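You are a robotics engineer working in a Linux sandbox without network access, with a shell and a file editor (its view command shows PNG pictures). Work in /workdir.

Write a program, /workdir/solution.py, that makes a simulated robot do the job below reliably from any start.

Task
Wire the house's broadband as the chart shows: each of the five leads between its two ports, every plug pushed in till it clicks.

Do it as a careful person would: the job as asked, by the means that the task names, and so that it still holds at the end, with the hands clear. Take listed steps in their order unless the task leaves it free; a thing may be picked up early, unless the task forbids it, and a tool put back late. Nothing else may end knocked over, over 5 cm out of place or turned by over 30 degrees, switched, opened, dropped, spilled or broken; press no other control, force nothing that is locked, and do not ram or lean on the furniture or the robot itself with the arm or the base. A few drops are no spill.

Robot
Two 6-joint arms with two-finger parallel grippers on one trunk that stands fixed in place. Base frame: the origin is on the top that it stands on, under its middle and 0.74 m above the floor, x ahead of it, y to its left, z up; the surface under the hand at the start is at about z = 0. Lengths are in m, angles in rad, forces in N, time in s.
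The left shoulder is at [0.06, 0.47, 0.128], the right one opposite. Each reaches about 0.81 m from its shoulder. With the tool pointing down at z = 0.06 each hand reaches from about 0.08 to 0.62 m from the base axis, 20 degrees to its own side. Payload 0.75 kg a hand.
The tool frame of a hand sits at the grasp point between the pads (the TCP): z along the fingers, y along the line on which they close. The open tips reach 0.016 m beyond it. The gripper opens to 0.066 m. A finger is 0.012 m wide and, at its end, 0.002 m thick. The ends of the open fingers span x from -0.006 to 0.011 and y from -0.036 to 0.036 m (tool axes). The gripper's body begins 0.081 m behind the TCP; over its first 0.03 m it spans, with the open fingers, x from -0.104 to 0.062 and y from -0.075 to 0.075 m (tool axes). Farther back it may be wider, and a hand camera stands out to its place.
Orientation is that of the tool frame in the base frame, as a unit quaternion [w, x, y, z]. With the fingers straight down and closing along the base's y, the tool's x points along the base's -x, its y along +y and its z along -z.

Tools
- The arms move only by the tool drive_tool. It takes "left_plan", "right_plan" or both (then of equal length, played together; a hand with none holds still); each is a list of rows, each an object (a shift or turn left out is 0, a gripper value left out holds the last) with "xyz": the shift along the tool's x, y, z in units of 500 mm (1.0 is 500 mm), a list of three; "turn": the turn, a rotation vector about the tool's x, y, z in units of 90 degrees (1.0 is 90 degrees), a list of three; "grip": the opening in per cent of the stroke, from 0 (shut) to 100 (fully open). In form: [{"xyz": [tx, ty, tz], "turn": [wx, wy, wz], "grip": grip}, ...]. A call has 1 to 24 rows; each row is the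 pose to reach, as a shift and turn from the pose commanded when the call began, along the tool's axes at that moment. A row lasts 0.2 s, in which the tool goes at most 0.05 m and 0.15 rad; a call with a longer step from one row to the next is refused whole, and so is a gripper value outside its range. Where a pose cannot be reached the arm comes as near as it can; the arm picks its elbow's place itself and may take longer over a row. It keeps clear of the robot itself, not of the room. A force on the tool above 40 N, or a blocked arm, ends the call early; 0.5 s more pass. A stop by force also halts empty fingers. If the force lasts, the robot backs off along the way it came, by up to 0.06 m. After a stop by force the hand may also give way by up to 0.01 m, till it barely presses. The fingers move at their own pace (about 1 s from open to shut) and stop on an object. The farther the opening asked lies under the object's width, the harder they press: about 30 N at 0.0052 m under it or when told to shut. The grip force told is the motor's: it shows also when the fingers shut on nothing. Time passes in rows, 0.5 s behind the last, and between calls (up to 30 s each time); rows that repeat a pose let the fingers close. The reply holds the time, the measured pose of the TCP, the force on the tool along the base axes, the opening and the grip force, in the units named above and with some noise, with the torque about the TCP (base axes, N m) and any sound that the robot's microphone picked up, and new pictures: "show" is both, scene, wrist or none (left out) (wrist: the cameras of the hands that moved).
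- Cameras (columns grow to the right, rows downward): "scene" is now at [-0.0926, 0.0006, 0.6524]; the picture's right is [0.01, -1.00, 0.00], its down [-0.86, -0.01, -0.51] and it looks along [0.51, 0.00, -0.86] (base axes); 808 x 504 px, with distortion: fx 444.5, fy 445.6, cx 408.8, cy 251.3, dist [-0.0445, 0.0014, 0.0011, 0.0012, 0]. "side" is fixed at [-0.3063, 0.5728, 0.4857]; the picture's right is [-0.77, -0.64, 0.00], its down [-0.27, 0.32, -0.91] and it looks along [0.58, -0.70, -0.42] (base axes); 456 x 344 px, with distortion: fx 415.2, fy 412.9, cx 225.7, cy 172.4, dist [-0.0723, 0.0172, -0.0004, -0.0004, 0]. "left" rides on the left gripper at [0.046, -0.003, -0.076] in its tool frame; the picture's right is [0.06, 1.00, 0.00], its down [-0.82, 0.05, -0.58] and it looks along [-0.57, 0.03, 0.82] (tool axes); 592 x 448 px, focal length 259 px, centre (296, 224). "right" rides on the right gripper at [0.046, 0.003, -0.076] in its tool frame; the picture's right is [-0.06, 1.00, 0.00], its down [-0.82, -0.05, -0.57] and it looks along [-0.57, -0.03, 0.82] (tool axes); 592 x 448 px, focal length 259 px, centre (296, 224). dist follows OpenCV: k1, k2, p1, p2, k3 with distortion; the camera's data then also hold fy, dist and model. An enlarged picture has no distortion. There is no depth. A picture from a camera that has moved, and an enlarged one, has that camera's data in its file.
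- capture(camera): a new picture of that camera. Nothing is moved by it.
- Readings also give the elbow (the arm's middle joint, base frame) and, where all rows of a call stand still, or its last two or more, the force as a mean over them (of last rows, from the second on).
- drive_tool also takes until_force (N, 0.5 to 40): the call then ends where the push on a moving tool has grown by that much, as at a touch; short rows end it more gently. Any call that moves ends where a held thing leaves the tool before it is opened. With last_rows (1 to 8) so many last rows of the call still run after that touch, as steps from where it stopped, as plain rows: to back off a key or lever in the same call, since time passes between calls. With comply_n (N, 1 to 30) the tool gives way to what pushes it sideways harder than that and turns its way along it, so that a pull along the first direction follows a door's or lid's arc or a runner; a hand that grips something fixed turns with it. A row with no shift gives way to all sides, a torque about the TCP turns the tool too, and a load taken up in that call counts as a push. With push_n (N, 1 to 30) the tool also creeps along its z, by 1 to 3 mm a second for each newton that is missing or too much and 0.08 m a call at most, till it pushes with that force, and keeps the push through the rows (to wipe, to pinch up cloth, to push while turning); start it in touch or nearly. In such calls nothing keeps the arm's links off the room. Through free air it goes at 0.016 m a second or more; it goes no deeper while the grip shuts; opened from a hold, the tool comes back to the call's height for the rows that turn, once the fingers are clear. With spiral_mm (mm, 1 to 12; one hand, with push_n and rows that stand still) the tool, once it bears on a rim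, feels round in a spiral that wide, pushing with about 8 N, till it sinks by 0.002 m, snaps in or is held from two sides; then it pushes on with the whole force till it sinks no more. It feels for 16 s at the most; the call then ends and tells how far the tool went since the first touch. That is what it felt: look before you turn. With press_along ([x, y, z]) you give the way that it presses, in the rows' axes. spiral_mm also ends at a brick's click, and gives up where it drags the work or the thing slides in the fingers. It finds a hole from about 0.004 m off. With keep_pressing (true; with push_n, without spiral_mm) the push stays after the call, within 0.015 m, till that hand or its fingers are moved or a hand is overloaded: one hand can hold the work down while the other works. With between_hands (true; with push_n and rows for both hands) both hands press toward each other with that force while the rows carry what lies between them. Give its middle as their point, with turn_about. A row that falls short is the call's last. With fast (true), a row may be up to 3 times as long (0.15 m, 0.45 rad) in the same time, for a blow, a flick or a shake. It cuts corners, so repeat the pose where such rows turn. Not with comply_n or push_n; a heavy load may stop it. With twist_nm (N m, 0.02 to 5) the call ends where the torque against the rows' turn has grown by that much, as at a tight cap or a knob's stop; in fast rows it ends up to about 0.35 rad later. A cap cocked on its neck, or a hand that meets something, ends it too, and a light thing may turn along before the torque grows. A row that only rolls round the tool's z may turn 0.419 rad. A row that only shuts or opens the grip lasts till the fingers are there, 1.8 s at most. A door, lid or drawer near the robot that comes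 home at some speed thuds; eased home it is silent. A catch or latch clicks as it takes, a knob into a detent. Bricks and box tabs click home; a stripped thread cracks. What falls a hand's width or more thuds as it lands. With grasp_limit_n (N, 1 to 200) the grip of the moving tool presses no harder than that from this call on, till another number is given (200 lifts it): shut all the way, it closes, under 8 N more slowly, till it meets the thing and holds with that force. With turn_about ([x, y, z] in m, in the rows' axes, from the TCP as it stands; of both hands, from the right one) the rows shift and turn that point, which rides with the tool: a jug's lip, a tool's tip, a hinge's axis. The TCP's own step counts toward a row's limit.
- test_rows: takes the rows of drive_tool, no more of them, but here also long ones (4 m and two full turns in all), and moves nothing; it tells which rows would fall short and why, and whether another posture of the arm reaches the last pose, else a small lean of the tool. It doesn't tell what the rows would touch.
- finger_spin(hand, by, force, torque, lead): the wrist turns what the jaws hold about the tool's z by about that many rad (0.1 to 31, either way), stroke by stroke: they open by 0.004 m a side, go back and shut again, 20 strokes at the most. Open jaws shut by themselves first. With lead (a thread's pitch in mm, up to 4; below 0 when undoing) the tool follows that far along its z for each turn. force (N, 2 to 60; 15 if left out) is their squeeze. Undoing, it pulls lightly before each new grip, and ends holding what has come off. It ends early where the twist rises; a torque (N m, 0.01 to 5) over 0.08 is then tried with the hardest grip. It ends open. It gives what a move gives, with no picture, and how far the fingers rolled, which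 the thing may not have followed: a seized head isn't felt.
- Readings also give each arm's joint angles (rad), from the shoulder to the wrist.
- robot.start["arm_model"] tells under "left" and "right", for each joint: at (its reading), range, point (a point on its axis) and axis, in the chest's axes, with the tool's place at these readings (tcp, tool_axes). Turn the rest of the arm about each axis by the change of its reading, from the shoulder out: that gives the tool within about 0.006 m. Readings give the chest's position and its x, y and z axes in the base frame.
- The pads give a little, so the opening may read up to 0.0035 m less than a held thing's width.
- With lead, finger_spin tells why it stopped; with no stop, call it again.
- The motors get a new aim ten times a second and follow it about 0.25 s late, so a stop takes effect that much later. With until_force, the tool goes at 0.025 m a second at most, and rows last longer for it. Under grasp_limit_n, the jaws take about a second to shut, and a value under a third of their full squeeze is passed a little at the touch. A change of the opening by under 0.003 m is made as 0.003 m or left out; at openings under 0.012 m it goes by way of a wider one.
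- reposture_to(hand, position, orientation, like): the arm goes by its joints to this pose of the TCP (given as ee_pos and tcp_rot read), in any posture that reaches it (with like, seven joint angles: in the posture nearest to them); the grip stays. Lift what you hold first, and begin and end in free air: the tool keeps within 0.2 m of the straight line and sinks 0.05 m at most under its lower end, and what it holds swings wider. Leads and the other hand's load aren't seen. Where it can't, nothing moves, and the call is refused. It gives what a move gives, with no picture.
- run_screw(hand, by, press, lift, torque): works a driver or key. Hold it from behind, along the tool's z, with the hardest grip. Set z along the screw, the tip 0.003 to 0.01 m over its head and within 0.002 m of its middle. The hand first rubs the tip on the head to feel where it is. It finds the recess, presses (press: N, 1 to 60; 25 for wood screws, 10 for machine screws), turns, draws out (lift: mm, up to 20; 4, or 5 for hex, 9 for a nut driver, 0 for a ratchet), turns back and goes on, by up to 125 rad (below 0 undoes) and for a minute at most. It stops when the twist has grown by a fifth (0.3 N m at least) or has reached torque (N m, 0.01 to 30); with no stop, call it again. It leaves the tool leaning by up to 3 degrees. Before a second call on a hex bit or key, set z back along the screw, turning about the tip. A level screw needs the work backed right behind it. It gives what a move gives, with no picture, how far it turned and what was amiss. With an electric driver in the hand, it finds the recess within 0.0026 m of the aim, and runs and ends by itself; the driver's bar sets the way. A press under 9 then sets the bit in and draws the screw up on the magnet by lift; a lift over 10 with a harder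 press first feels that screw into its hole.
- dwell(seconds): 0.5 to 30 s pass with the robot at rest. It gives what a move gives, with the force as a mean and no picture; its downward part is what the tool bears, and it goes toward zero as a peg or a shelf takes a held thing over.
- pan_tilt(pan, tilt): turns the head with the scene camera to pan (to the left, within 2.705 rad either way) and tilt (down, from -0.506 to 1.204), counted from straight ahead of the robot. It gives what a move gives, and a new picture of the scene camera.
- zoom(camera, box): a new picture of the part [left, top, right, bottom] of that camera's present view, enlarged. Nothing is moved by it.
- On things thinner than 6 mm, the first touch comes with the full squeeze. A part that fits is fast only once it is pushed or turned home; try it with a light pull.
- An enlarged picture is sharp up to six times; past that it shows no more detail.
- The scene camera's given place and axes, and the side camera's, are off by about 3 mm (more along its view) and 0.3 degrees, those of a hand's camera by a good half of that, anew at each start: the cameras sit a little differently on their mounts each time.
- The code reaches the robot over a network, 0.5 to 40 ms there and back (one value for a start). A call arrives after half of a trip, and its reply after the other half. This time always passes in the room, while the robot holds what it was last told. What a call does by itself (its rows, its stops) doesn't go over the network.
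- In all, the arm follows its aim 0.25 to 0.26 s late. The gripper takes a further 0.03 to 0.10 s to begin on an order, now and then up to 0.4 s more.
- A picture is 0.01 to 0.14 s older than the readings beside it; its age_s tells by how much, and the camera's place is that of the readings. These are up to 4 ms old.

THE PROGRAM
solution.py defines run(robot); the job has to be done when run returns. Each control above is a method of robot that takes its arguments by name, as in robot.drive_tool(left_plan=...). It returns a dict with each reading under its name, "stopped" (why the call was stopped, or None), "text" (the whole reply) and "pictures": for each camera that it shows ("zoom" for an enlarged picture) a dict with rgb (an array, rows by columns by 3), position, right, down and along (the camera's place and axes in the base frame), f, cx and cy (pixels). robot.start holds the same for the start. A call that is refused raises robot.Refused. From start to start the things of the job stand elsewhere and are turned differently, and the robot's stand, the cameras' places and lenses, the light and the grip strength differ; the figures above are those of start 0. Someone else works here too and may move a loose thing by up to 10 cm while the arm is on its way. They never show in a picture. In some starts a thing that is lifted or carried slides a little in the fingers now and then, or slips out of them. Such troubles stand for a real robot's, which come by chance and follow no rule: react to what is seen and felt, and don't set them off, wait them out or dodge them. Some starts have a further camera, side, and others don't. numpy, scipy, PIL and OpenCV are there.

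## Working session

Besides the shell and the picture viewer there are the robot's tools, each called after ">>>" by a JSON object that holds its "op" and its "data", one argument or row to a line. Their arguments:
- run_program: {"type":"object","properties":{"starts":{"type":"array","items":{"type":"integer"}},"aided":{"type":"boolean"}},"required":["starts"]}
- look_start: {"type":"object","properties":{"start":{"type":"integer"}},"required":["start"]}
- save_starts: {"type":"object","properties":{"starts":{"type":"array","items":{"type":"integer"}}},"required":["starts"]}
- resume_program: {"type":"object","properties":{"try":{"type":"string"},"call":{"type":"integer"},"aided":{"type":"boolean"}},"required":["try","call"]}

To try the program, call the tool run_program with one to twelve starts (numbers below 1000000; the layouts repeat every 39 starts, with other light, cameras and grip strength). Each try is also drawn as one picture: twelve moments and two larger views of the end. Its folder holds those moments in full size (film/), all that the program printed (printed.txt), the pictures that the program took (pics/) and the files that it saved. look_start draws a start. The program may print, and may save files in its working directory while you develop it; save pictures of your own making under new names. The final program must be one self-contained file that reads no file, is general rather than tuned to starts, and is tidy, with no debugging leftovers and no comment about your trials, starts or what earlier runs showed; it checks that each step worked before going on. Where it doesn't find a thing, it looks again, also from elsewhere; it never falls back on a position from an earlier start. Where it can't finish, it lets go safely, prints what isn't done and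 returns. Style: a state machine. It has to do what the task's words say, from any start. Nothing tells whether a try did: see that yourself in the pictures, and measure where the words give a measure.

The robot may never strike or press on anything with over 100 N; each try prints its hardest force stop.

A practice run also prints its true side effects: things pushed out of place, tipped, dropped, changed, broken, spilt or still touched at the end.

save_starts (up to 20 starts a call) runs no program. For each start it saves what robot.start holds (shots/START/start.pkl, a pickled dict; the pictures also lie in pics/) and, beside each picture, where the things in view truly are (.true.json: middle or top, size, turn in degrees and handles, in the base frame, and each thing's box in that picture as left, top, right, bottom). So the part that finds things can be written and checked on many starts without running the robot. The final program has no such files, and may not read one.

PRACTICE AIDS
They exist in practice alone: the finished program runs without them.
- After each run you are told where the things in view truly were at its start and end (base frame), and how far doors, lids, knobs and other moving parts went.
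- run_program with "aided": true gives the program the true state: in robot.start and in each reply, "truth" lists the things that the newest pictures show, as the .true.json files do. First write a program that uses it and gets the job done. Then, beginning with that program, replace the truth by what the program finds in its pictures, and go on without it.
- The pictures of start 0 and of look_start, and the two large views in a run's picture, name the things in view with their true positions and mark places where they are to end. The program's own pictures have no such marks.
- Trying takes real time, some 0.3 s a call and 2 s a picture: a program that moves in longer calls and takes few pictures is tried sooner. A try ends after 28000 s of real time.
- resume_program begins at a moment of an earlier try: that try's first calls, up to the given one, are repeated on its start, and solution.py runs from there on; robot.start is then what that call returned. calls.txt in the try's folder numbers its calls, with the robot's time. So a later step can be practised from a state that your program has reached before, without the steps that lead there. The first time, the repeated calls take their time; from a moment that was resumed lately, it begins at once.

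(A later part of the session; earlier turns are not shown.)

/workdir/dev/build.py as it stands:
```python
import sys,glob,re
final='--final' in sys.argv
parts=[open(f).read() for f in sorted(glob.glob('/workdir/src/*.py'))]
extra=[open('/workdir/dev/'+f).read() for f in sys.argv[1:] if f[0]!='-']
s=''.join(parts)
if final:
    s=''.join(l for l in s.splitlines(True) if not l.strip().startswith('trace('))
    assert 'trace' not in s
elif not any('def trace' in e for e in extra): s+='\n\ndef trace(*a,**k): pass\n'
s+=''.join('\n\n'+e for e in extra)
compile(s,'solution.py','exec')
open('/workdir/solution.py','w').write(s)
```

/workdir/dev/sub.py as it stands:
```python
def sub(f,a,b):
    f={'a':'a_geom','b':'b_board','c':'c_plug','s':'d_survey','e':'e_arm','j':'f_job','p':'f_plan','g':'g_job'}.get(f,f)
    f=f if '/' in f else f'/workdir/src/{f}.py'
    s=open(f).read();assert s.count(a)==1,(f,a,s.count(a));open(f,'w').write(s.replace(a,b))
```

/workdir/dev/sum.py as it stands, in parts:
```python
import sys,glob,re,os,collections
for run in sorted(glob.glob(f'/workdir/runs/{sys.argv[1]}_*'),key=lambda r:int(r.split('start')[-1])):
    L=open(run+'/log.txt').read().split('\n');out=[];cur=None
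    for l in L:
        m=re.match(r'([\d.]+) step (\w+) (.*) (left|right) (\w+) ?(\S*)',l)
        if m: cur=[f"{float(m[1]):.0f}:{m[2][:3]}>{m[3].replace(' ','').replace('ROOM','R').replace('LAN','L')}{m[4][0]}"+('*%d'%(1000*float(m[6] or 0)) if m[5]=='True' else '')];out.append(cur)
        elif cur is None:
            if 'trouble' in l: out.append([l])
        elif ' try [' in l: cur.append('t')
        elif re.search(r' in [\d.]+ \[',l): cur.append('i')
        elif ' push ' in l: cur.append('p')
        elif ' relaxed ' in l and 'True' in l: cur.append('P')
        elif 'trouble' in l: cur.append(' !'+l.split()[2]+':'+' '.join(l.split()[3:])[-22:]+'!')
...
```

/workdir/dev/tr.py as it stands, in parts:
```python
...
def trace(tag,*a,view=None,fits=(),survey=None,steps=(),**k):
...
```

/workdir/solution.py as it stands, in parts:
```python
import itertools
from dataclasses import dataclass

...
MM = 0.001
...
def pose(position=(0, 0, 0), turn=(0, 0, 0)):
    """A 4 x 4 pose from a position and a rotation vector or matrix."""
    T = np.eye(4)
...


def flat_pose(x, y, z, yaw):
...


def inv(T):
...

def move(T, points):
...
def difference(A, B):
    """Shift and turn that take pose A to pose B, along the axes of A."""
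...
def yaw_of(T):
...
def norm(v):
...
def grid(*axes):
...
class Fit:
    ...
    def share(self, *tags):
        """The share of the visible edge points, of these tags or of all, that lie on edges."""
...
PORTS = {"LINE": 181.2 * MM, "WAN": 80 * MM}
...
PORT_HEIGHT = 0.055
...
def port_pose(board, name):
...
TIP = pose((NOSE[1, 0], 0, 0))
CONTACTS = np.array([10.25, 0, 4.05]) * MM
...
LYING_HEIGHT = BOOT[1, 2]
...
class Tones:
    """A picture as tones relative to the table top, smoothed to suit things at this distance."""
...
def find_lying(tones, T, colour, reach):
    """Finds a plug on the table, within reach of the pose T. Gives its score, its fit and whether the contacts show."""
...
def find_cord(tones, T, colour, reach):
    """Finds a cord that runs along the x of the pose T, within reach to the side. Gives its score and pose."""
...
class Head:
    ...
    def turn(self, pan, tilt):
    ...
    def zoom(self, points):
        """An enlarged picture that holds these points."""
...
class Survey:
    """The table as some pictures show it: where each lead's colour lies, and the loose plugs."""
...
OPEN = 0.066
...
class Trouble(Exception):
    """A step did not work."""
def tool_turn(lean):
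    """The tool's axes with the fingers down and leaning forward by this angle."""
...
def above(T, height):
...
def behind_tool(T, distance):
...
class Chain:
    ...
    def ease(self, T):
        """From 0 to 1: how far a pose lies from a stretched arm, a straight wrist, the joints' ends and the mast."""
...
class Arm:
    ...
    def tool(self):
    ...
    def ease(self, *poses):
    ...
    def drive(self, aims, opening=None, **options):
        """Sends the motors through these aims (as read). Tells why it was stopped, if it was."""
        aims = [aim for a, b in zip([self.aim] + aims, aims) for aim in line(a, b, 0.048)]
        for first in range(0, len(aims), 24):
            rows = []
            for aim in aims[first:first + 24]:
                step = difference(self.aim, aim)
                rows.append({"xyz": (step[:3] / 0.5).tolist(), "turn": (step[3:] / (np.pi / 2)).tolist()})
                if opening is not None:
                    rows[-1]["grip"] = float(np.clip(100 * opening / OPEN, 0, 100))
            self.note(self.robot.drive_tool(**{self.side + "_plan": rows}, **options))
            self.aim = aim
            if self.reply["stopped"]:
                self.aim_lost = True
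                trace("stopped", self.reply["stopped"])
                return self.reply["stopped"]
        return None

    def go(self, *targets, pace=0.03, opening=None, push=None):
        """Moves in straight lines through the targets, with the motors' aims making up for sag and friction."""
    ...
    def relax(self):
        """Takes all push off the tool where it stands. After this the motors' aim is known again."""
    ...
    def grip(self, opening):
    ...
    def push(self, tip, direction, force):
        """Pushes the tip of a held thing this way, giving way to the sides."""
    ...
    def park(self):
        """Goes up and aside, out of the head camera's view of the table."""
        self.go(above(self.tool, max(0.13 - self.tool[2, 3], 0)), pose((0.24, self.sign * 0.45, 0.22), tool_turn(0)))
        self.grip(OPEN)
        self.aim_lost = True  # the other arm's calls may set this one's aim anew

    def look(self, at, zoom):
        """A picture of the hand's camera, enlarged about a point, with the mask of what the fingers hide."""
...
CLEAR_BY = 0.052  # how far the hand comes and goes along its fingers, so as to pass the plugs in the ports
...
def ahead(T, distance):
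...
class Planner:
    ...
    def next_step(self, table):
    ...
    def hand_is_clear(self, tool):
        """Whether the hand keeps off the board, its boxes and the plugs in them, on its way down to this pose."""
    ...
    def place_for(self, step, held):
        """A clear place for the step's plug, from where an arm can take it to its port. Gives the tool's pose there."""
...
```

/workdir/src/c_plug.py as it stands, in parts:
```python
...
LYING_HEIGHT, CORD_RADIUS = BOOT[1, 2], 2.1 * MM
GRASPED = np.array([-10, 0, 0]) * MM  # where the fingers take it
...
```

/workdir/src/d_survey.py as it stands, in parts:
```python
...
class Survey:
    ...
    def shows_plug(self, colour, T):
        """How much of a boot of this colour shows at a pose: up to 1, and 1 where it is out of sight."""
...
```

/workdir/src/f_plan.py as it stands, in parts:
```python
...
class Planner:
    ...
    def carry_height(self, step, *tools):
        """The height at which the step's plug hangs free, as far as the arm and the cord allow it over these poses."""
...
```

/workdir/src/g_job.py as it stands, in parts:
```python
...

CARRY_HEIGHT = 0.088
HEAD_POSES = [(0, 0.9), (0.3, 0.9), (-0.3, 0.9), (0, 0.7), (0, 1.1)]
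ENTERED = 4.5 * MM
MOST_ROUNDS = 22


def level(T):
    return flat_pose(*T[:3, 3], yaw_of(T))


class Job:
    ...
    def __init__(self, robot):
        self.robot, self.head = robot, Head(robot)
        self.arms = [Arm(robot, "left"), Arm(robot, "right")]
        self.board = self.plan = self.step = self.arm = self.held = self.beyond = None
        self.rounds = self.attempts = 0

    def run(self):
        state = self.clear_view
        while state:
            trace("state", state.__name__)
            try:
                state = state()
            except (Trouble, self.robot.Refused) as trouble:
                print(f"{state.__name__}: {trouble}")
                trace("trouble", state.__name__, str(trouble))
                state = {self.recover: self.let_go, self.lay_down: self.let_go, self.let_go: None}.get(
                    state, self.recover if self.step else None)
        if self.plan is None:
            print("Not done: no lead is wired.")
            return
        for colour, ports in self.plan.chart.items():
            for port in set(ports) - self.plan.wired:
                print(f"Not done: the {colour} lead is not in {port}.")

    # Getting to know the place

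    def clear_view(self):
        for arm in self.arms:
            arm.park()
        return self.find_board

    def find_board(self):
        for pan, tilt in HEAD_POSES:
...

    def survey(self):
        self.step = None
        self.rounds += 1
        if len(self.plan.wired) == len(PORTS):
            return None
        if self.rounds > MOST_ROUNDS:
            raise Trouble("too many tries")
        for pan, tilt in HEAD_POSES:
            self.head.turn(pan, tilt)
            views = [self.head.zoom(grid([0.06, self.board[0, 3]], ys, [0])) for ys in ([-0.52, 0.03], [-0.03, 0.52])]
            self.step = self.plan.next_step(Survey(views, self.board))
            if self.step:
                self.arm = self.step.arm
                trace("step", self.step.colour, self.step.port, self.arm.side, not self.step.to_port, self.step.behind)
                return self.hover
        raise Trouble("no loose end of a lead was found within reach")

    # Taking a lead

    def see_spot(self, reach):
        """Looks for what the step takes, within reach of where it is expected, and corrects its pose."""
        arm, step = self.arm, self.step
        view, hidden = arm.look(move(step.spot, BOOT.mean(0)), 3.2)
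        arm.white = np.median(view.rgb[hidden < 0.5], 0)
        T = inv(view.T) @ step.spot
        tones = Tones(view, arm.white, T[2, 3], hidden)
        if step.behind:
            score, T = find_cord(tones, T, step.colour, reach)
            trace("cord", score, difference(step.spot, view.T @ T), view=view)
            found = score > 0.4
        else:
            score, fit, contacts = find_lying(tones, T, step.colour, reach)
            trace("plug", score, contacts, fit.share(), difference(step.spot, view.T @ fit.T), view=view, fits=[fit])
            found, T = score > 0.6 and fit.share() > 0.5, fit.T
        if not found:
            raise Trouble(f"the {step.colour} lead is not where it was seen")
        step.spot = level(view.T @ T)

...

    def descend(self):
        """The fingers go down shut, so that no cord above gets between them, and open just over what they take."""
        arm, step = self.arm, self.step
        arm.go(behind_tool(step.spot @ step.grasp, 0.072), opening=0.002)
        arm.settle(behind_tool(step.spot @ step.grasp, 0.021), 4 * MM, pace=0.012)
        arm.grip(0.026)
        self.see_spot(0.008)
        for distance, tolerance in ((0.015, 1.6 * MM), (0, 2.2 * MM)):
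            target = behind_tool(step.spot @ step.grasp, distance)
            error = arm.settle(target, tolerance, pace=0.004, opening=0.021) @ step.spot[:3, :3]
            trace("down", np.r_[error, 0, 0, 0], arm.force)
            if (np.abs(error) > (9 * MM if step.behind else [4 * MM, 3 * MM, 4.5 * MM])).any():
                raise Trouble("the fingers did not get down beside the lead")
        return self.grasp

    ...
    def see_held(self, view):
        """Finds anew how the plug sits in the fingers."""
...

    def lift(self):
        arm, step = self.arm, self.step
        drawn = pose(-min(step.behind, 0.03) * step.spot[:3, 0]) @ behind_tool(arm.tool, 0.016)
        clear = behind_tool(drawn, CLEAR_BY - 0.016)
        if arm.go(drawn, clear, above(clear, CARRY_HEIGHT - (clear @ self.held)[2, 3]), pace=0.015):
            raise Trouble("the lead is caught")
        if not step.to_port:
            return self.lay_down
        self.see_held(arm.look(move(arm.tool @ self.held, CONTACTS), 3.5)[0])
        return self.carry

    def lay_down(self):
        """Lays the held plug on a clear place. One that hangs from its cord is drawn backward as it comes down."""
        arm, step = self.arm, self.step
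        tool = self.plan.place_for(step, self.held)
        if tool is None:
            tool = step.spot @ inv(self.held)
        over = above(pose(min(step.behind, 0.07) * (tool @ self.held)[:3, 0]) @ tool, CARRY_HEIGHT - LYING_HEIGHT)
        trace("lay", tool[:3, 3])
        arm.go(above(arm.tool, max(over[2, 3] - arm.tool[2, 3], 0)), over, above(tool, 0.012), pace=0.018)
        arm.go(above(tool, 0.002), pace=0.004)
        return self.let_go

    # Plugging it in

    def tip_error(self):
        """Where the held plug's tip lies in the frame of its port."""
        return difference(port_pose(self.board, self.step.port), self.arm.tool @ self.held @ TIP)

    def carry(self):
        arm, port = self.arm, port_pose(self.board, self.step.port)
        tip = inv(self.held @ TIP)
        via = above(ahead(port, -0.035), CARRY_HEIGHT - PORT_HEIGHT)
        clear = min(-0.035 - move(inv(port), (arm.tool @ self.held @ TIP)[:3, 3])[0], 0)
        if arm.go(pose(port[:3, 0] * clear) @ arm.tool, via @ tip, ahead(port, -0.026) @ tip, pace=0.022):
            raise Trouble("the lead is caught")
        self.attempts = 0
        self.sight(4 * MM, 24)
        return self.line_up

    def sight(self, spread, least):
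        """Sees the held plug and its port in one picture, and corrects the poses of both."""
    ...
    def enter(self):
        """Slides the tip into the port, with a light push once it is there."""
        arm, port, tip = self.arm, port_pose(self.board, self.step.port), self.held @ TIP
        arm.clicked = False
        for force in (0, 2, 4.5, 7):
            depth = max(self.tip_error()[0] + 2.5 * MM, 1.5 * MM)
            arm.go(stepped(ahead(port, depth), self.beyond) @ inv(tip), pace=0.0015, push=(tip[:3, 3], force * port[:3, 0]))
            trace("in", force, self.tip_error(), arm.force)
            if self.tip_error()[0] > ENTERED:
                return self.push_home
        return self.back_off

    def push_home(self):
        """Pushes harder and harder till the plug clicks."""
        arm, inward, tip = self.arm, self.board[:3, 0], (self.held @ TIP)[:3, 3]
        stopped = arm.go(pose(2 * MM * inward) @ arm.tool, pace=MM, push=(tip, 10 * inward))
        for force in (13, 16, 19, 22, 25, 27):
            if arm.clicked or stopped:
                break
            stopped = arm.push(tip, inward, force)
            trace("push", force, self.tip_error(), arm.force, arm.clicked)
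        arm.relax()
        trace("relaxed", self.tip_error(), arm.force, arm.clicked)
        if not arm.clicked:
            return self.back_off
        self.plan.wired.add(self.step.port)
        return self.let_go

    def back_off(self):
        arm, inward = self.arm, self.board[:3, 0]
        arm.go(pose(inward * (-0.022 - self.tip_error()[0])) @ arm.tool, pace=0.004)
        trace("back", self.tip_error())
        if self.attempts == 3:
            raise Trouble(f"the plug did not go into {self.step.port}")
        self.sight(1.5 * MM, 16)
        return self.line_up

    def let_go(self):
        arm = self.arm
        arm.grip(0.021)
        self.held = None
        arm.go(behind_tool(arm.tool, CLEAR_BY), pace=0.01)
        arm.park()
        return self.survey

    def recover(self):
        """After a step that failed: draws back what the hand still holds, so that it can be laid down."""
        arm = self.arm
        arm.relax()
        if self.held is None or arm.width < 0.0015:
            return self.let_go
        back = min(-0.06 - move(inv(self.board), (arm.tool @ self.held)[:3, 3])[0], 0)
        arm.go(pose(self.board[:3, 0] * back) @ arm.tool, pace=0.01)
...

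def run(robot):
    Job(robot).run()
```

```bash
cd /workdir/dev && cat > e4.py <<'EOF'
from sub import sub
import re
sub('e','''            if self.reply["stopped"]:
                self.aim_lost = True''','''            if self.reply["stopped"] and "sank" not in self.reply["stopped"]:
                self.aim_lost = True''')
sub('e','''        self.go(above(self.tool, max(0.13 - self.tool[2, 3], 0)), pose((0.24, self.sign * 0.45, 0.22), tool_turn(0)))
        self.grip(OPEN)
''','''        self.go(pose((0.24, self.sign * 0.45, 0.22), tool_turn(0)), opening=OPEN)
''')
sub('g','CARRY_HEIGHT = 0.088\n','')
sub('g','MOST_ROUNDS = 22','MOST_ROUNDS = 30')
sub('g','''def level(T):
    return flat_pose(*T[:3, 3], yaw_of(T))
''','''def level(T):
    """A plug's pose, turned level about the place where it is grasped."""
    return flat_pose(*move(T, GRASPED), yaw_of(T)) @ pose(-GRASPED)
''')
s=open('/workdir/src/g_job.py').read()
def rep(name,nxt,new):
    global s
    a=s.index('    def %s('%name);b=s.index(nxt,a+10);s=s[:a]+new+s[b:]
rep('run','    # Getting','''    def run(self):
        state = self.clear_view
        while state:
            trace("state", state.__name__)
            try:
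                state = state()
            except (Trouble, self.robot.Refused) as trouble:
                print(f"{state.__name__}: {trouble}")
                trace("trouble", state.__name__, str(trouble).split(";")[0])
                state = self.after_trouble(state)
        if self.plan is None:
            print("Not done: no lead is wired.")
            return
        for colour, ports in self.plan.chart.items():
            for port in set(ports) - self.plan.wired:
                print(f"Not done: the {colour} lead is not in {port}.")

    def after_trouble(self, state):
        """The state that follows one that failed."""
        self.troubles += 1
        if self.step is None or self.troubles > 7:
            return None
        return {self.recover: self.let_go, self.lay_down: self.put_back, self.put_back: self.let_go,
                self.let_go: self.withdraw, self.withdraw: self.withdraw}.get(state, self.recover)

''')
s=s.replace("self.rounds = self.attempts = 0","self.rounds = self.attempts = self.troubles = 0")
rep('survey','    # Taking a lead','''    def survey(self):
        """Looks at the table and the ports, and chooses the next errand."""
        plan, self.step = self.plan, None
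        self.rounds, self.troubles = self.rounds + 1, 0
        for pan, tilt in HEAD_POSES:
            self.head.turn(pan, tilt)
            table = Survey([self.head.zoom(grid([0.06, self.board[0, 3]], ys, [0, PORT_HEIGHT]))
                            for ys in ([-0.52, 0.03], [-0.03, 0.52])], self.board)
            for colour, ports in plan.chart.items():
                for port in plan.wired & set(ports):
                    if table.shows_plug(colour, port_pose(self.board, port)) < 0.1:
                        print(f"survey: the {colour} plug has come out of {port}")
                        plan.wired.remove(port)
            if len(plan.wired) == len(PORTS):
                trace("survey", survey=table)
                return None
            if self.rounds > MOST_ROUNDS:
                raise Trouble("too many tries")
            self.step = plan.next_step(table)
            if self.step:
                self.arm = self.step.arm
                trace("step", self.step.colour, self.step.port, self.arm.side, not self.step.to_port, self.step.behind)
                return self.hover
        raise Trouble("no loose end of a lead was found within reach")

''')
rep('see_spot','    def descend','''    def see_spot(self, reach, heights):
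        """Looks for what the step takes, within reach of where it is expected, and corrects its pose.
        It may lie higher by these heights, along the line on which the head camera saw it."""
        arm, step = self.arm, self.step
        view, hidden = arm.look(move(step.spot, GRASPED), 3.2)
        arm.white = np.median(view.rgb[hidden < 0.5], 0)
        tones = Tones(view, arm.white, (inv(view.T) @ step.spot)[2, 3], hidden)
        ray, found = (self.head.view.T - step.spot)[:3, 3], []
        for height in heights:
            T = inv(view.T) @ pose(ray * height / ray[2]) @ step.spot
            if step.behind:
                score, T = find_cord(tones, T, step.colour, reach)
                trace("cord", score, difference(step.spot, view.T @ T), view=view)
            else:
                score, fit, contacts = find_lying(tones, T, step.colour, reach)
                trace("plug", score, contacts, fit.share(), difference(step.spot, view.T @ fit.T), view=view, fits=[fit])
                score, T = (score + 0.1 * contacts) * (fit.share() > 0.5), fit.T
            found.append((score, level(view.T @ T)))
            if score > 0.72:
                break
        score, spot = max(found, key=lambda entry: entry[0])
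        if score < (0.45 if step.behind else 0.6):
            raise Trouble(f"the {step.colour} lead is not where it was seen")
        if spot[2, 3] < -3 * MM:
            ray = (view.T - spot)[:3, 3]
            spot = pose(ray * (CORD_RADIUS - spot[2, 3]) / ray[2]) @ spot
        if norm((spot - step.spot)[:3, 3]) > 0.012 and not self.plan.hand_is_clear(spot @ step.grasp):
            raise Trouble(f"the {step.colour} lead lies too near the board")
        step.spot = above(spot, 1.3 * MM) if step.behind else spot

    def hover(self):
        far = behind_tool(self.step.spot @ self.step.grasp, HOVER)
        self.arm.go(above(far, 0.04), far, opening=0.044)
        self.see_spot(0.02, [0, 0.015, 0.03, 0.045])
        return self.descend

''')
s=s.replace("step.grasp, 0.072), opening","step.grasp, HOVER), opening").replace("self.see_spot(0.008)","self.see_spot(0.008, [0])")
rep('lift','    # Plugging','''    def lift(self):
        arm, step = self.arm, self.step
        drawn = pose(-min(step.behind, 0.03) * step.spot[:3, 0]) @ behind_tool(arm.tool, 0.016)
        clear = behind_tool(drawn, CLEAR_BY - 0.016)
        arm.go(drawn, clear, above(clear, max(CARRY_HEIGHT - (clear @ self.held)[2, 3], 0)), pace=0.015)
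        if not step.to_port:
            return self.lay_down
        self.see_held(arm.look(move(arm.tool @ self.held, CONTACTS), 3.5)[0])
        return self.carry

    def lower_to(self, tool):
        """Lays the held lead on the table. A plug that hangs from its cord is drawn backward as it comes down."""
        arm, step = self.arm, self.step
        if arm.width < 0.0012:
            raise Trouble("the lead has slipped out of the fingers")
        here = above(arm.tool, tool[2, 3] - arm.tool[2, 3])
        there = pose(0.6 * step.behind * (tool @ self.held)[:3, 0]) @ tool
        there = there if arm.ease(above(there, CARRY_HEIGHT)) else tool
        height = self.plan.carry_height(step, here, there) - LYING_HEIGHT
        trace("lay", tool[:3, 3], height)
        arm.go(above(here, height), above(there, height), above(tool, 0.012), pace=0.018)
        arm.go(above(tool, 0.002), pace=0.004)
        return self.let_go

    def lay_down(self):
        return self.lower_to(self.plan.place_for(self.step, self.held)[1])

    def put_back(self):
        return self.lower_to(self.step.spot @ inv(self.held))

''')
s=s.replace('''        if arm.go(pose(port[:3, 0] * clear) @ arm.tool, via @ tip, ahead(port, -0.026) @ tip, pace=0.022):
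            raise Trouble("the lead is caught")
''','''        arm.go(pose(port[:3, 0] * clear) @ arm.tool, via @ tip, ahead(port, -0.026) @ tip, pace=0.022)
''')
rep('push_home','\n\ndef run(robot)','''    def push_home(self):
        """Pushes harder and harder till the plug clicks."""
        arm, inward, tip = self.arm, self.board[:3, 0], (self.held @ TIP)[:3, 3]
        with suppress(Stopped):
            arm.go(pose(2 * MM * inward) @ arm.tool, pace=MM, push=(tip, 10 * inward))
            for force in (13, 16, 19, 22, 25, 27):
                if not arm.clicked:
                    arm.push(tip, inward, force)
                    trace("push", force, self.tip_error(), arm.force, arm.clicked)
        arm.relax()
        trace("relaxed", self.tip_error(), arm.force, arm.clicked)
        if not arm.clicked:
            return self.back_off
        self.plan.wired.add(self.step.port)
        return self.let_go

    def back_off(self):
        arm, inward = self.arm, self.board[:3, 0]
        arm.go(pose(inward * (-0.022 - self.tip_error()[0])) @ arm.tool, pace=0.004)
        trace("back", self.tip_error())
        if self.attempts == 3:
            raise Trouble(f"the plug did not go into {self.step.port}")
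        self.sight(1.5 * MM, 16)
        return self.line_up

    # Getting clear

    def let_go(self):
        self.arm.grip(0.021)
        self.held = None
        return self.withdraw

    def withdraw(self):
        """The hand rises toward the board, so that a cord which has caught on a finger goes slack and drops off."""
        arm = self.arm
        up = above(arm.tool, max(0.09 - arm.tool[2, 3], 0))
        room = max(-0.06 - move(inv(self.board), up[:3, 3])[0], 0)
        tops = [above(pose(part * room * self.board[:3, 0]) @ up, max(height - up[2, 3], 0))
                for height in (0.19, 0.14) for part in (0.6, 0.3, 0)]
        arm.go(up, next((top for top in tops if arm.ease(top)), up), pace=0.015)
        arm.park()
        return self.survey

    def recover(self):
        """After a step that failed: empty fingers go back the way they came; a held lead is to be laid down."""
        arm = self.arm
        arm.relax()
        if self.held is None or arm.width < 0.0012:
            arm.grip(0.021)
            arm.go(behind_tool(arm.tool, np.clip(0.07 - arm.tool[2, 3], 0, CLEAR_BY)), pace=0.01)
            return self.let_go
        back = min(-0.06 - move(inv(self.board), (arm.tool @ self.held)[:3, 3])[0], 0)
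        arm.go(pose(self.board[:3, 0] * back) @ arm.tool, pace=0.01)
        return self.lay_down
''')
open('/workdir/src/g_job.py','w').write(s)
sub('a','from dataclasses','from contextlib import suppress\nfrom dataclasses')
EOF
python3 e4.py && cd .. && python3 dev/build.py tr.py && python3 -m pyflakes solution.py 2>/dev/null | head; cd dev; python3 tp.py 041_start3/s02 041_start3/s07
```

```text
3/s021 2 ('blue', 'LAN 3', 'l', 0.045, 24.2) from [-0.14 -0.11] to [-0.16 -0.08] yaw -0 c0.3 1.4s min wired 1.00 max free 1.00
3/s025 2 ('blue', 'LAN 3', 'l', 0.045, 24.2) from [-0.14 -0.11] to [-0.16 -0.08] yaw -0 c0.3 1.1s min wired 1.00 max free 1.00
3/s029 2 ('blue', 'ROOM 1', 'r', 0.045, 24.3) from [-0.13 -0.14] to [-0.17 -0.18] yaw -0 c0.3 1.4s min wired 1.00 max free 1.00
3/s072 7 ('blue', 'ROOM 1', 'r', 0, 0.1)  0.4s min wired 1.00 max free 1.00
```

>>> {"op": "run_program", "data": {
  "starts": [3,7,8,9,10,11]
}}

```text
start 3: the program ran to its end; ended at 798 s after 495 calls; force stops 0; side effects: none; picture: runs/043_start3/film.png
truly, at the start (base frame, m): grey lead middle [0.278, 0.363, 0.003]; grey plug middle [0.404, 0.392, 0.006], turned -93.0 degrees; grey plug middle [0.4, 0.32, 0.006], turned -93.0 degrees; blue lead middle [0.21, -0.042, 0.003]; blue plug middle [0.316, 0.032, 0.006], turned -71.0 degrees; blue plug middle [0.339, -0.036, 0.006], turned -71.0 degrees; green lead middle [0.279, 0.236, 0.003]; green plug middle [0.406, 0.26, 0.006], turned -95.0 degrees; green plug middle [0.4, 0.188, 0.006], turned -95.0 degrees; yellow lead middle [0.218, -0.245, 0.003]; yellow plug middle [0.334, -0.188, 0.006], turned -80.0 degrees; yellow plug middle [0.347, -0.259, 0.006], turned -80.0 degrees; red lead middle [0.275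, 0.039, 0.004]; red plug middle [0.396, 0.086, 0.006], turned -84.0 degrees; red plug middle [0.403, 0.014, 0.006], turned -84.0 degrees; wiring chart middle [0.685, 0.096, 0.173], turned -91.0 degrees
truly, at the end (base frame, m): grey lead middle [0.365, 0.196, 0.032]; grey plug middle [0.474, 0.285, 0.054], turned -90.0 degrees; grey plug middle [0.474, 0.184, 0.054], turned -90.0 degrees; blue lead middle [0.356, 0.003, 0.025]; blue plug middle [0.474, 0.07, 0.054], turned -90.0 degrees; blue plug middle [0.474, -0.062, 0.054], turned -90.0 degrees; green lead middle [0.369, 0.035, 0.035]; green plug middle [0.474, 0.138, 0.054], turned -91.0 degrees; green plug middle [0.474, -0.104, 0.054], turned -90.0 degrees; yellow lead middle [0.358, -0.055, 0.03]; yellow plug middle [0.474, 0.036, 0.054], turned -90.0 degrees; yellow plug middle [0.474, -0.146, 0.054], turned -90.0 degrees; red lead middle [0.375, -0.041, 0.033]; red plug middle [0.474, 0.104, 0.054], turned -89.0 degrees; red plug middle [0.474, -0.188, 0.054], turned -91.0 degrees
grasp: the fingers did not close on the lead alone
grasp: the fingers did not close on the lead alone
grasp: the fingers did not close on the lead alone
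grasp: the fingers did not close on the lead alone
grasp: the fingers did not close on the lead alone

start 7: the program ran to its end; ended at 543 s after 336 calls; force stops 0; side effects: none; picture: runs/043_start7/film.png
truly, at the start (base frame, m): grey lead middle [0.261, 0.342, 0.003]; grey plug middle [0.391, 0.349, 0.006], turned -103.0 degrees; grey plug middle [0.374, 0.278, 0.006], turned -103.0 degrees; blue lead middle [0.162, -0.153, 0.004]; blue plug middle [0.288, -0.102, 0.006], turned -80.0 degrees; blue plug middle [0.28, -0.172, 0.006], turned -78.0 degrees; green lead middle [0.249, 0.152, 0.003]; green plug middle [0.378, 0.157, 0.006], turned -104.0 degrees; green plug middle [0.361, 0.087, 0.006], turned -104.0 degrees; yellow lead middle [0.165, -0.238, 0.004]; yellow plug middle [0.286, -0.247, 0.006], turned -111.0 degrees; yellow plug middle [0.282, -0.3, 0.006], turned -105.0 degrees; red lead middle [0.25, -0.048, 0.003]; red plug middle [0.353, 0.031, 0.006], turned -69.0 degrees; red plug middle [0.379, -0.036, 0.006], turned -69.0 degrees; wiring chart middle [0.647, -0.002, 0.173], turned -89.0 degrees
truly, at the end (base frame, m): grey lead middle [0.304, 0.182, 0.028]; grey plug middle [0.424, 0.235, 0.054], turned -90.0 degrees; grey plug middle [0.424, 0.134, 0.054], turned -90.0 degrees; blue lead middle [0.307, -0.061, 0.027]; blue plug middle [0.424, 0.02, 0.054], turned -88.0 degrees; blue plug middle [0.424, -0.112, 0.054], turned -89.0 degrees; green lead middle [0.314, -0.033, 0.035]; green plug middle [0.424, 0.088, 0.054], turned -90.0 degrees; green plug middle [0.424, -0.154, 0.054], turned -90.0 degrees; yellow lead middle [0.309, -0.097, 0.029]; yellow plug middle [0.424, -0.014, 0.054], turned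 -90.0 degrees; yellow plug middle [0.424, -0.196, 0.054], turned -90.0 degrees; red lead middle [0.313, -0.134, 0.015]; red plug middle [0.399, 0.031, 0.006], turned -34.0 degrees; red plug middle [0.424, -0.238, 0.054], turned -91.0 degrees
lift: the plug has slid too far in the fingers
survey: no loose end of a lead was found within reach
Not done: the red lead is not in LAN 2.

start 8: the program ran to its end; ended at 690 s after 429 calls; force stops 0; side effects: none; picture: runs/043_start8/film.png
truly, at the start (base frame, m): grey lead middle [0.272, 0.223, 0.004]; grey plug middle [0.403, 0.255, 0.006], turned -88.0 degrees; grey plug middle [0.388, 0.19, 0.007], turned -86.0 degrees; blue lead middle [0.171, -0.058, 0.003]; blue plug middle [0.299, -0.042, 0.006], turned -99.0 degrees; blue plug middle [0.288, -0.113, 0.006], turned -99.0 degrees; green lead middle [0.278, 0.145, 0.004]; green plug middle [0.4, 0.12, 0.006], turned -117.0 degrees; green plug middle [0.383, 0.068, 0.006], turned -113.0 degrees; yellow lead middle [0.276, -0.255, 0.003]; yellow plug middle [0.398, -0.212, 0.006], turned -86.0 degrees; yellow plug middle [0.402, -0.284, 0.006], turned -87.0 degrees; red lead middle [0.281, -0.037, 0.004]; red plug middle [0.409, -0.016, 0.006], turned -96.0 degrees; red plug middle [0.401, -0.088, 0.006], turned -96.0 degrees; wiring chart middle [0.697, -0.036, 0.173], turned -89.0 degrees
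truly, at the end (base frame, m): grey lead middle [0.354, 0.132, 0.028]; grey plug middle [0.474, 0.185, 0.054], turned -90.0 degrees; grey plug middle [0.474, 0.084, 0.054], turned -90.0 degrees; blue lead middle [0.358, -0.077, 0.028]; blue plug middle [0.474, -0.03, 0.054], turned -90.0 degrees; blue plug middle [0.474, -0.162, 0.054], turned -91.0 degrees; green lead middle [0.364, -0.084, 0.035]; green plug middle [0.474, 0.038, 0.054], turned -90.0 degrees; green plug middle [0.474, -0.204, 0.054], turned -90.0 degrees; yellow lead middle [0.36, -0.167, 0.03]; yellow plug middle [0.474, -0.064, 0.054], turned -89.0 degrees; yellow plug middle [0.473, -0.246, 0.054], turned -89.0 degrees; red lead middle [0.381, -0.139, 0.028]; red plug middle [0.474, 0.003, 0.054], turned -88.0 degrees; red plug middle [0.474, -0.288, 0.054], turned -89.0 degrees
lift: the plug has slid too far in the fingers
grasp: the fingers did not close on the lead alone

start 9: the program ran to its end; ended at 686 s after 435 calls; force stops 0; side effects: none; picture: runs/043_start9/film.png
truly, at the start (base frame, m): grey lead middle [0.093, 0.225, 0.004]; grey plug middle [0.229, 0.224, 0.006], turned -107.0 degrees; grey plug middle [0.193, 0.147, 0.007], turned -108.0 degrees; blue lead middle [0.134, -0.092, 0.003]; blue plug middle [0.262, -0.077, 0.006], turned -99.0 degrees; blue plug middle [0.25, -0.148, 0.006], turned -99.0 degrees; green lead middle [0.2, 0.165, 0.003]; green plug middle [0.324, 0.203, 0.006], turned -89.0 degrees; green plug middle [0.325, 0.131, 0.006], turned -89.0 degrees; yellow lead middle [0.229, -0.283, 0.003]; yellow plug middle [0.356, -0.308, 0.006], turned -117.0 degrees; yellow plug middle [0.323, -0.372, 0.006], turned -117.0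 degrees; red lead middle [0.213, 0.019, 0.003]; red plug middle [0.321, 0.09, 0.006], turned -73.0 degrees; red plug middle [0.343, 0.021, 0.006], turned -73.0 degrees; wiring chart middle [0.599, -0.007, 0.173], turned -90.0 degrees
truly, at the end (base frame, m): grey lead middle [0.254, 0.187, 0.029]; grey plug middle [0.374, 0.235, 0.054], turned -90.0 degrees; grey plug middle [0.374, 0.134, 0.054], turned -90.0 degrees; blue lead middle [0.266, -0.038, 0.019]; blue plug middle [0.374, 0.02, 0.054], turned -90.0 degrees; blue plug middle [0.374, -0.112, 0.054], turned -90.0 degrees; green lead middle [0.265, -0.031, 0.032]; green plug middle [0.374, 0.088, 0.054], turned -90.0 degrees; green plug middle [0.374, -0.154, 0.054], turned -91.0 degrees; yellow lead middle [0.258, -0.105, 0.028]; yellow plug middle [0.374, -0.014, 0.054], turned -89.0 degrees; yellow plug middle [0.374, -0.196, 0.054], turned -91.0 degrees; red lead middle [0.275, -0.091, 0.031]; red plug middle [0.374, 0.054, 0.054], turned -89.0 degrees; red plug middle [0.374, -0.237, 0.054], turned -92.0 degrees
grasp: the fingers did not close on the lead alone
grasp: the fingers did not close on the lead alone
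grasp: the fingers did not close on the lead alone
grasp: the fingers did not close on the lead alone

start 10: the program ran to its end; ended at 1326 s after 790 calls; force stops 6, the hardest at 47 N; side effects: none; picture: runs/043_start10/film.png
truly, at the start (base frame, m): grey lead middle [0.185, 0.287, 0.003]; grey plug middle [0.313, 0.27, 0.006], turned -114.0 degrees; grey plug middle [0.284, 0.204, 0.006], turned -114.0 degrees; blue lead middle [0.174, -0.037, 0.004]; blue plug middle [0.3, 0.003, 0.006], turned -89.0 degrees; blue plug middle [0.297, -0.071, 0.006], turned -87.0 degrees; green lead middle [0.235, 0.108, 0.003]; green plug middle [0.349, 0.168, 0.006], turned -78.0 degrees; green plug middle [0.364, 0.098, 0.006], turned -78.0 degrees; yellow lead middle [0.196, -0.26, 0.003]; yellow plug middle [0.324, -0.242, 0.006], turned -98.0 degrees; yellow plug middle [0.314, -0.313, 0.006], turned -98.0 degrees; red lead middle [0.241, -0.018, 0.003]; red plug middle [0.358, 0.028, 0.006], turned -88.0 degrees; red plug middle [0.373, -0.043, 0.006], turned -85.0 degrees; wiring chart middle [0.634, -0.025, 0.173], turned -90.0 degrees
truly, at the end (base frame, m): grey lead middle [0.304, 0.185, 0.028]; grey plug middle [0.424, 0.235, 0.054], turned -91.0 degrees; grey plug middle [0.424, 0.134, 0.054], turned -90.0 degrees; blue lead middle [0.309, -0.058, 0.03]; blue plug middle [0.423, 0.021, 0.053], turned -92.0 degrees; blue plug middle [0.424, -0.112, 0.054], turned -90.0 degrees; green lead middle [0.314, -0.03, 0.033]; green plug middle [0.423, 0.087, 0.054], turned -88.0 degrees; green plug middle [0.424, -0.153, 0.054], turned -92.0 degrees; yellow lead middle [0.308, -0.105, 0.029]; yellow plug middle [0.424, -0.014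, 0.054], turned -89.0 degrees; yellow plug middle [0.424, -0.196, 0.054], turned -91.0 degrees; red lead middle [0.324, -0.092, 0.033]; red plug middle [0.424, 0.053, 0.054], turned -88.0 degrees; red plug middle [0.424, -0.237, 0.054], turned -92.0 degrees
back_off: the plug did not go into LAN 3
back_off: the left arm stopped in row 8 (left hand): the force on the tool passed its limit at 40 N (the readings are from after the stop); the commanded pose is now the measured one
recover: the left arm stopped in row 5 (left hand): the force on the tool passed its limit at 44 N (the readings are from after the stop); the commanded pose is now the measured one
lay_down: the left arm stopped in row 17 (left hand): the arm was blocked; the commanded pose is now the measured one
grasp: the fingers did not close on the lead alone
grasp: the fingers did not close on the lead alone
grasp: the fingers did not close on the lead alone
grasp: the fingers did not close on the lead alone
back_off: the left arm stopped in row 9 (left hand): the force on the tool passed its limit at 40 N (the readings are from after the stop); the commanded pose is now the measured one
recover: the left arm stopped in row 5 (left hand): the force on the tool passed its limit at 45 N (the readings are from after the stop); the commanded pose is now the measured one
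grasp: the fingers did not close on the lead alone
grasp: the fingers did not close on the lead alone
back_off: the left arm stopped in row 8 (left hand): the force on the tool passed its limit at 40 N (the readings are from after the stop); the commanded pose is now the measured one
recover: the left arm stopped in row 5 (left hand): the force on the tool passed its limit at 47 N (the readings are from after the stop); the commanded pose is now the measured one
survey: too many tries
Not done: the blue lead is not in LAN 3.

start 11: the program ran to its end; ended at 575 s after 361 calls; force stops 0; side effects: none; picture: runs/043_start11/film.png
truly, at the start (base frame, m): grey lead middle [0.224, 0.264, 0.003]; grey plug middle [0.353, 0.249, 0.006], turned -113.0 degrees; grey plug middle [0.325, 0.183, 0.006], turned -113.0 degrees; blue lead middle [0.159, -0.085, 0.004]; blue plug middle [0.286, -0.06, 0.007], turned -95.0 degrees; blue plug middle [0.28, -0.132, 0.006], turned -95.0 degrees; green lead middle [0.295, 0.113, 0.003]; green plug middle [0.424, 0.103, 0.006], turned -111.0 degrees; green plug middle [0.399, 0.036, 0.006], turned -111.0 degrees; yellow lead middle [0.301, -0.192, 0.003]; yellow plug middle [0.427, -0.167, 0.006], turned -95.0 degrees; yellow plug middle [0.421, -0.239, 0.006], turned -95.0 degrees; red lead middle [0.279, -0.059, 0.006]; red plug middle [0.377, -0.029, 0.006], turned -62.0 degrees; red plug middle [0.411, -0.093, 0.006], turned -62.0 degrees; wiring chart middle [0.684, -0.106, 0.173], turned -89.0 degrees
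truly, at the end (base frame, m): grey lead middle [0.354, 0.132, 0.029]; grey plug middle [0.474, 0.185, 0.054], turned -90.0 degrees; grey plug middle [0.474, 0.084, 0.054], turned -90.0 degrees; blue lead middle [0.355, -0.097, 0.025]; blue plug middle [0.473, -0.03, 0.054], turned -90.0 degrees; blue plug middle [0.474, -0.162, 0.054], turned -90.0 degrees; green lead middle [0.365, -0.082, 0.032]; green plug middle [0.474, 0.038, 0.054], turned -90.0 degrees; green plug middle [0.474, -0.204, 0.054], turned -90.0 degrees; yellow lead middle [0.358, -0.153, 0.03]; yellow plug middle [0.474, -0.064, 0.054], turned -90.0 degrees; yellow plug middle [0.474, -0.246, 0.054], turned -89.0 degrees; red lead middle [0.379, -0.132, 0.031]; red plug middle [0.474, 0.003, 0.054], turned -88.0 degrees; red plug middle [0.474, -0.288, 0.054], turned -91.0 degrees
```

```bash
cd /workdir && python3 dev/sum.py 043; awk '/step blue LAN 3/{f=1} f' runs/043_start10/log.txt | grep -vE " go |^[0-9.]+ state" | head -64 | sed 's/  */ /g' | cut -c1-170
```

```text
start3 10 of 20 | 297:gre>R2l*0= 332:gre>R2l*45= !grasp:lose on the lead alone! 360:gre>R2l*65= !grasp:lose on the lead alone! 472:gre>R2l*85= !grasp:lose on the lead alone! 501:gre>R2l*105= !grasp:lose on the lead alone! 532:gre>R2l*75= !grasp:lose on the lead alone! 606:gre>R2l*0= 640:gre>R2l*0= 675:gre>R2l*0= 713:gre>R2l*75= 748:gre>R2r=ttiiipP
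start7 9 of 11 | 256:gre>R2l*0= 292:gre>R2r= !lift:too far in the fingers! 471:gre>LINEl=tiiipppP !survey:was found within reach!
start8 10 of 16 | 296:gre>R2l*0= 330:gre>R2l*0= 367:gre>R2l*0= 402:gre>R2r= !lift:too far in the fingers! 534:gre>R2l*45= !grasp:lose on the lead alone! 606:gre>R2r*95=
start9 10 of 17 | 170:red>L2r*65= 253:yel>L4r*45= 371:gre>R2l*0= 532:gre>WANl*45= !grasp:lose on the lead alone! 561:gre>WANl*55= !grasp:lose on the lead alone! 588:gre>WANl*75= !grasp:lose on the lead alone! 615:gre>WANl*95= !grasp:lose on the lead alone!
start10 9 of 30 | 26:blu>R1r=tiiiitiiipppP 85:blu>L3l=tiippppStiiippppStiiippppS !back_off: did not go into LAN 3! 190:blu>L3l=tiiiippppSS !back_off:e from after the stop)!S !recover:e from after the stop)! 249:blu>L3l*95= 286:blu>L3l*65=S !lay_down:): the arm was blocked! 326:blu>L3l*125= !grasp:lose on the lead alone! 356:blu>L3l*105= !grasp:lose on the lead alone! 385:blu>L3l*85= !grasp:lose on the lead alone! 414:blu>L3l*125= !grasp:lose on the lead alone! 445:blu>L3l*55= 481:blu>L3l*45= 515:blu>L3l=tiiiippppSS !back_off:e from after the stop)!S !recover:e from after the stop)! 574:blu>L3l*135= 613:blu>L3l*135= !grasp:lose on the lead alone! 644:blu>L3l*65= 725:red>L2r*85= 813:blu>L3l*135= 854:blu>L3l*125= 1085:blu>L3l*105= !grasp:lose on the lead alone! 1200:blu>L3l*85= 1235:blu>L3l*45= 1270:blu>L3l=tiiippppSS !back_off:e from after the stop)!S !recover:e from after the stop)! !survey:too many tries!
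start11 10 of 13 | 208:yel>R3r*45= 240:gre>R2l*0= 497:yel>L4r*85=
85.0 step blue LAN 3 left False 0 
 94.3 plug 0.968 True 0.889 [-3.4 3.8 3.5 1.8 2.8 1.7] s018
 98.6 plug 0.931 True 0.898 [3.4 -1.6 -0.1 4.3 3.1 0.8] s019
 100.2 down [-0.4 0.3 -0.5 0.0 0.0 0.0] [-2.4 7.2 0.9] 
 101.9 down [-1.4 0.1 1.1 0.0 0.0 0.0] [-0.6 -0.2 5.5] 
 102.8 width 0.0129 
 105.8 held True 0.916 [1.9 0.0 -0.1 0.2 2.7 -0.2] s020
 109.1 held True 0.917 [1.9 0.1 -0.0 0.3 2.9 -0.0] s021
 109.1 sight 64 1 [3.8 -2.5 1.0 0.0 0.1 0.1] [-28.7 -1.9 -3.5 0.1 0.4 0.2] s022
 111.3 at [-9.2 -0.5 -0.4 0.1 0.2 -0.0] 
 111.3 held True 0.899 [1.9 0.1 0.0 0.5 2.9 -0.0] s023
 111.3 sight 30 1 [0.9 0.5 0.5 -0.0 0.0 -0.0] [-9.8 -0.0 -1.4 0.2 0.3 0.0] s024
 113.2 try [-2.7 -0.2 0.0 0.1 -0.1 0.1] 
 114.7 in 0 [1.8 0.2 0.1 -0.0 0.0 0.1] [-3.4 5.2 -1. ] 
 116.1 in 2 [4.6 0.1 -0.7 -0.0 0.2 0.1] [-4.8 5.7 0.9] 
 119.5 push 13 [9.8 -0.1 -0.7 -0.2 -0.1 0.4] [-13. 1. 1.8] False 
 121.4 push 16 [10.7 -0.4 -0.9 -0.2 -0.3 0.0] [-17.9 -0.1 8.5] False 
 123.3 push 19 [11.2 -0.8 -0.8 -0.4 -0.3 -0.7] [-23.3 5.9 8.2] False 
 125.3 push 22 [11.5 -1.2 -0.7 -0.2 -0.1 -1.3] [-26. 5.2 6.5] False 
 126.9 stopped stopped in row 6 (left hand): the arm was blocked; the commanded pose is now the measured one 
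 127.6 relaxed [11.0 -0.9 -0.5 -0.3 -0.2 -1.4] [ 1.2 -2.1 0.2] False 
 130.3 back [-22.0 -1.3 -0.1 -0.4 -0.2 -1.7] 
 130.3 held True 0.958 [1.9 -0.3 -0.4 0.2 4.7 -1.4] s025
 130.3 sight 55 1 [0.1 -0.8 -0.3 0.0 -0.0 0.0] [-22.3 -2.8 -0.6 -0.6 1.5 -3.1] s026
 132.2 at [-9.0 -0.4 -0.8 -0.1 0.0 -0.1] 
 132.2 held True 0.846 [2.0 -0.2 -0.4 -0.0 4.4 -1.4] s027
 132.2 sight 26 1 [-0.6 -0.2 -0.5 0.0 -0.0 0.0] [-8.8 -0.6 -0.0 -0.3 -0.3 -0.0] s028
 133.9 try [-3.7 0.2 0.3 0.0 -0.2 0.0] 
 135.6 in 0 [1.2 -0.5 -0.1 0.0 -0.2 0.0] [-3.4 6. 0.1] 
 136.9 in 2 [3.5 -0.2 -0.0 -0.1 -0.2 0.2] [-4.3 3.1 0.9] 
 138.3 in 4.5 [5.8 -0.5 -0.4 0.1 0.2 0.1] [-9.2 4.9 -0.5] 
 141.7 push 13 [10.2 -1.1 -0.5 -0.3 -0.2 -0.0] [-14. -0.9 3.9] False 
 143.6 push 16 [11.3 -1.5 -0.3 -0.6 -0.8 -1.1] [-15.1 -1. 7.3] False 
 145.6 push 19 [11.7 -1.6 -0.2 -0.7 -0.7 -1.6] [-19.7 -0.3 5.9] False 
 147.5 push 22 [12.1 -1.8 -0.4 -0.7 -0.6 -2.2] [-23. 2.8 5.7] False 
 148.7 stopped stopped in row 4 (left hand): the arm was blocked; the commanded pose is now the measured one 
 149.4 relaxed [11.1 -1.4 0.4 -0.6 -0.5 -2.2] [ 0.5 2.7 -5.5] False 
 152.1 back [-22.1 -1.1 -0.3 -0.7 -0.4 -2.2] 
 152.1 held True 0.959 [1.8 -0.3 -0.8 -0.1 6.5 -1.4] s029
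 152.1 sight 56 1 [0.6 -0.6 -0.1 0.0 0.0 0.0] [-22.7 -1.8 -1.4 -0.8 1.7 -2.3] s030
 153.9 at [-9.6 -0.8 -1.1 0.2 0.1 -0.1] 
 153.9 held True 0.919 [2.0 -0.2 -0.8 -0.2 6.2 -1.4] s031
 153.9 sight 30 1 [-0.4 -0.1 -0.4 0.0 -0.0 0.0] [-9.4 -0.9 -0.5 0.1 -0.2 -0.0] s032
 155.8 try [-3.3 -0.7 0.2 0.1 -0.1 -0.0] 
 157.5 in 0 [1.5 0.3 -0.5 0.0 0.0 0.1] [-1.9 5.1 0.1] 
 158.8 in 2 [3.8 0.2 0.0 -0.2 -0.1 -0.1] [-1.1 0.3 -2.5] 
 160.2 in 4.5 [5.3 -0.1 -0.7 0.0 0.2 -0.0] [-7.1 4.2 -0.2] 
 163.4 push 13 [10.6 -0.9 -0.6 -0.1 0.2 0.0] [-13.6 -1.9 4.2] False 
 165.3 push 16 [11.8 -1.3 -0.4 -0.4 -0.5 -0.8] [-17.1 0.8 8.3] False 
 167.2 push 19 [12.0 -1.6 -0.4 -0.4 -0.2 -1.4] [-21.1 1.4 3.9] False 
 169.2 push 22 [12.2 -1.6 -0.4 -0.3 -0.2 -1.6] [-24.4 5. 4.8] False 
 170.6 stopped stopped in row 5 (left hand): the arm was blocked; the commanded pose is now the measured one 
 171.3 relaxed [11.6 -1.5 -0.1 -0.4 -0.3 -2.0] [ 0.5 0.3 -2. ] False 
 174.1 back [-22.1 -1.3 -1.5 -0.2 -0.1 -1.9] 
 176.3 lay [ 0.3 -0.01 0.02] 0.082 
 190.2 survey blue>LAN 3 0.5 | blue>LAN 3 *0 2.0 | blue>LAN 3 *45 2.4 | blue>LAN 3 *55 2.8 | blue>LAN 3 *125 5.2 | blue>LAN 3 *135 5.7 | blue>LAN 3 *65 6.2 | blue>LAN 3 *
190.2 step blue LAN 3 left False 0 
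 199.6 plug 0.941 True 0.861 [-7.2 1.9 -1.3 5.1 2.0 -2.8] s034
 204.1 plug 0.926 True 0.818 [2.0 -1.6 1.8 2.2 4.0 1.0] s035
 205.7 down [0.1 -0.2 -0.6 0.0 0.0 0.0] [-3. 8.5 0.6] 
 207.4 down [-0.8 0.0 1.5 0.0 0.0 0.0] [-0.5 -1.8 6.9] 
 208.3 width 0.0129 
 211.2 held True 0.901 [0.9 0.1 0.2 -0.3 3.8 -0.3] s036
 214.8 held True 0.967 [0.9 0.1 0.3 -0.7 4.2 -0.2] s037
```

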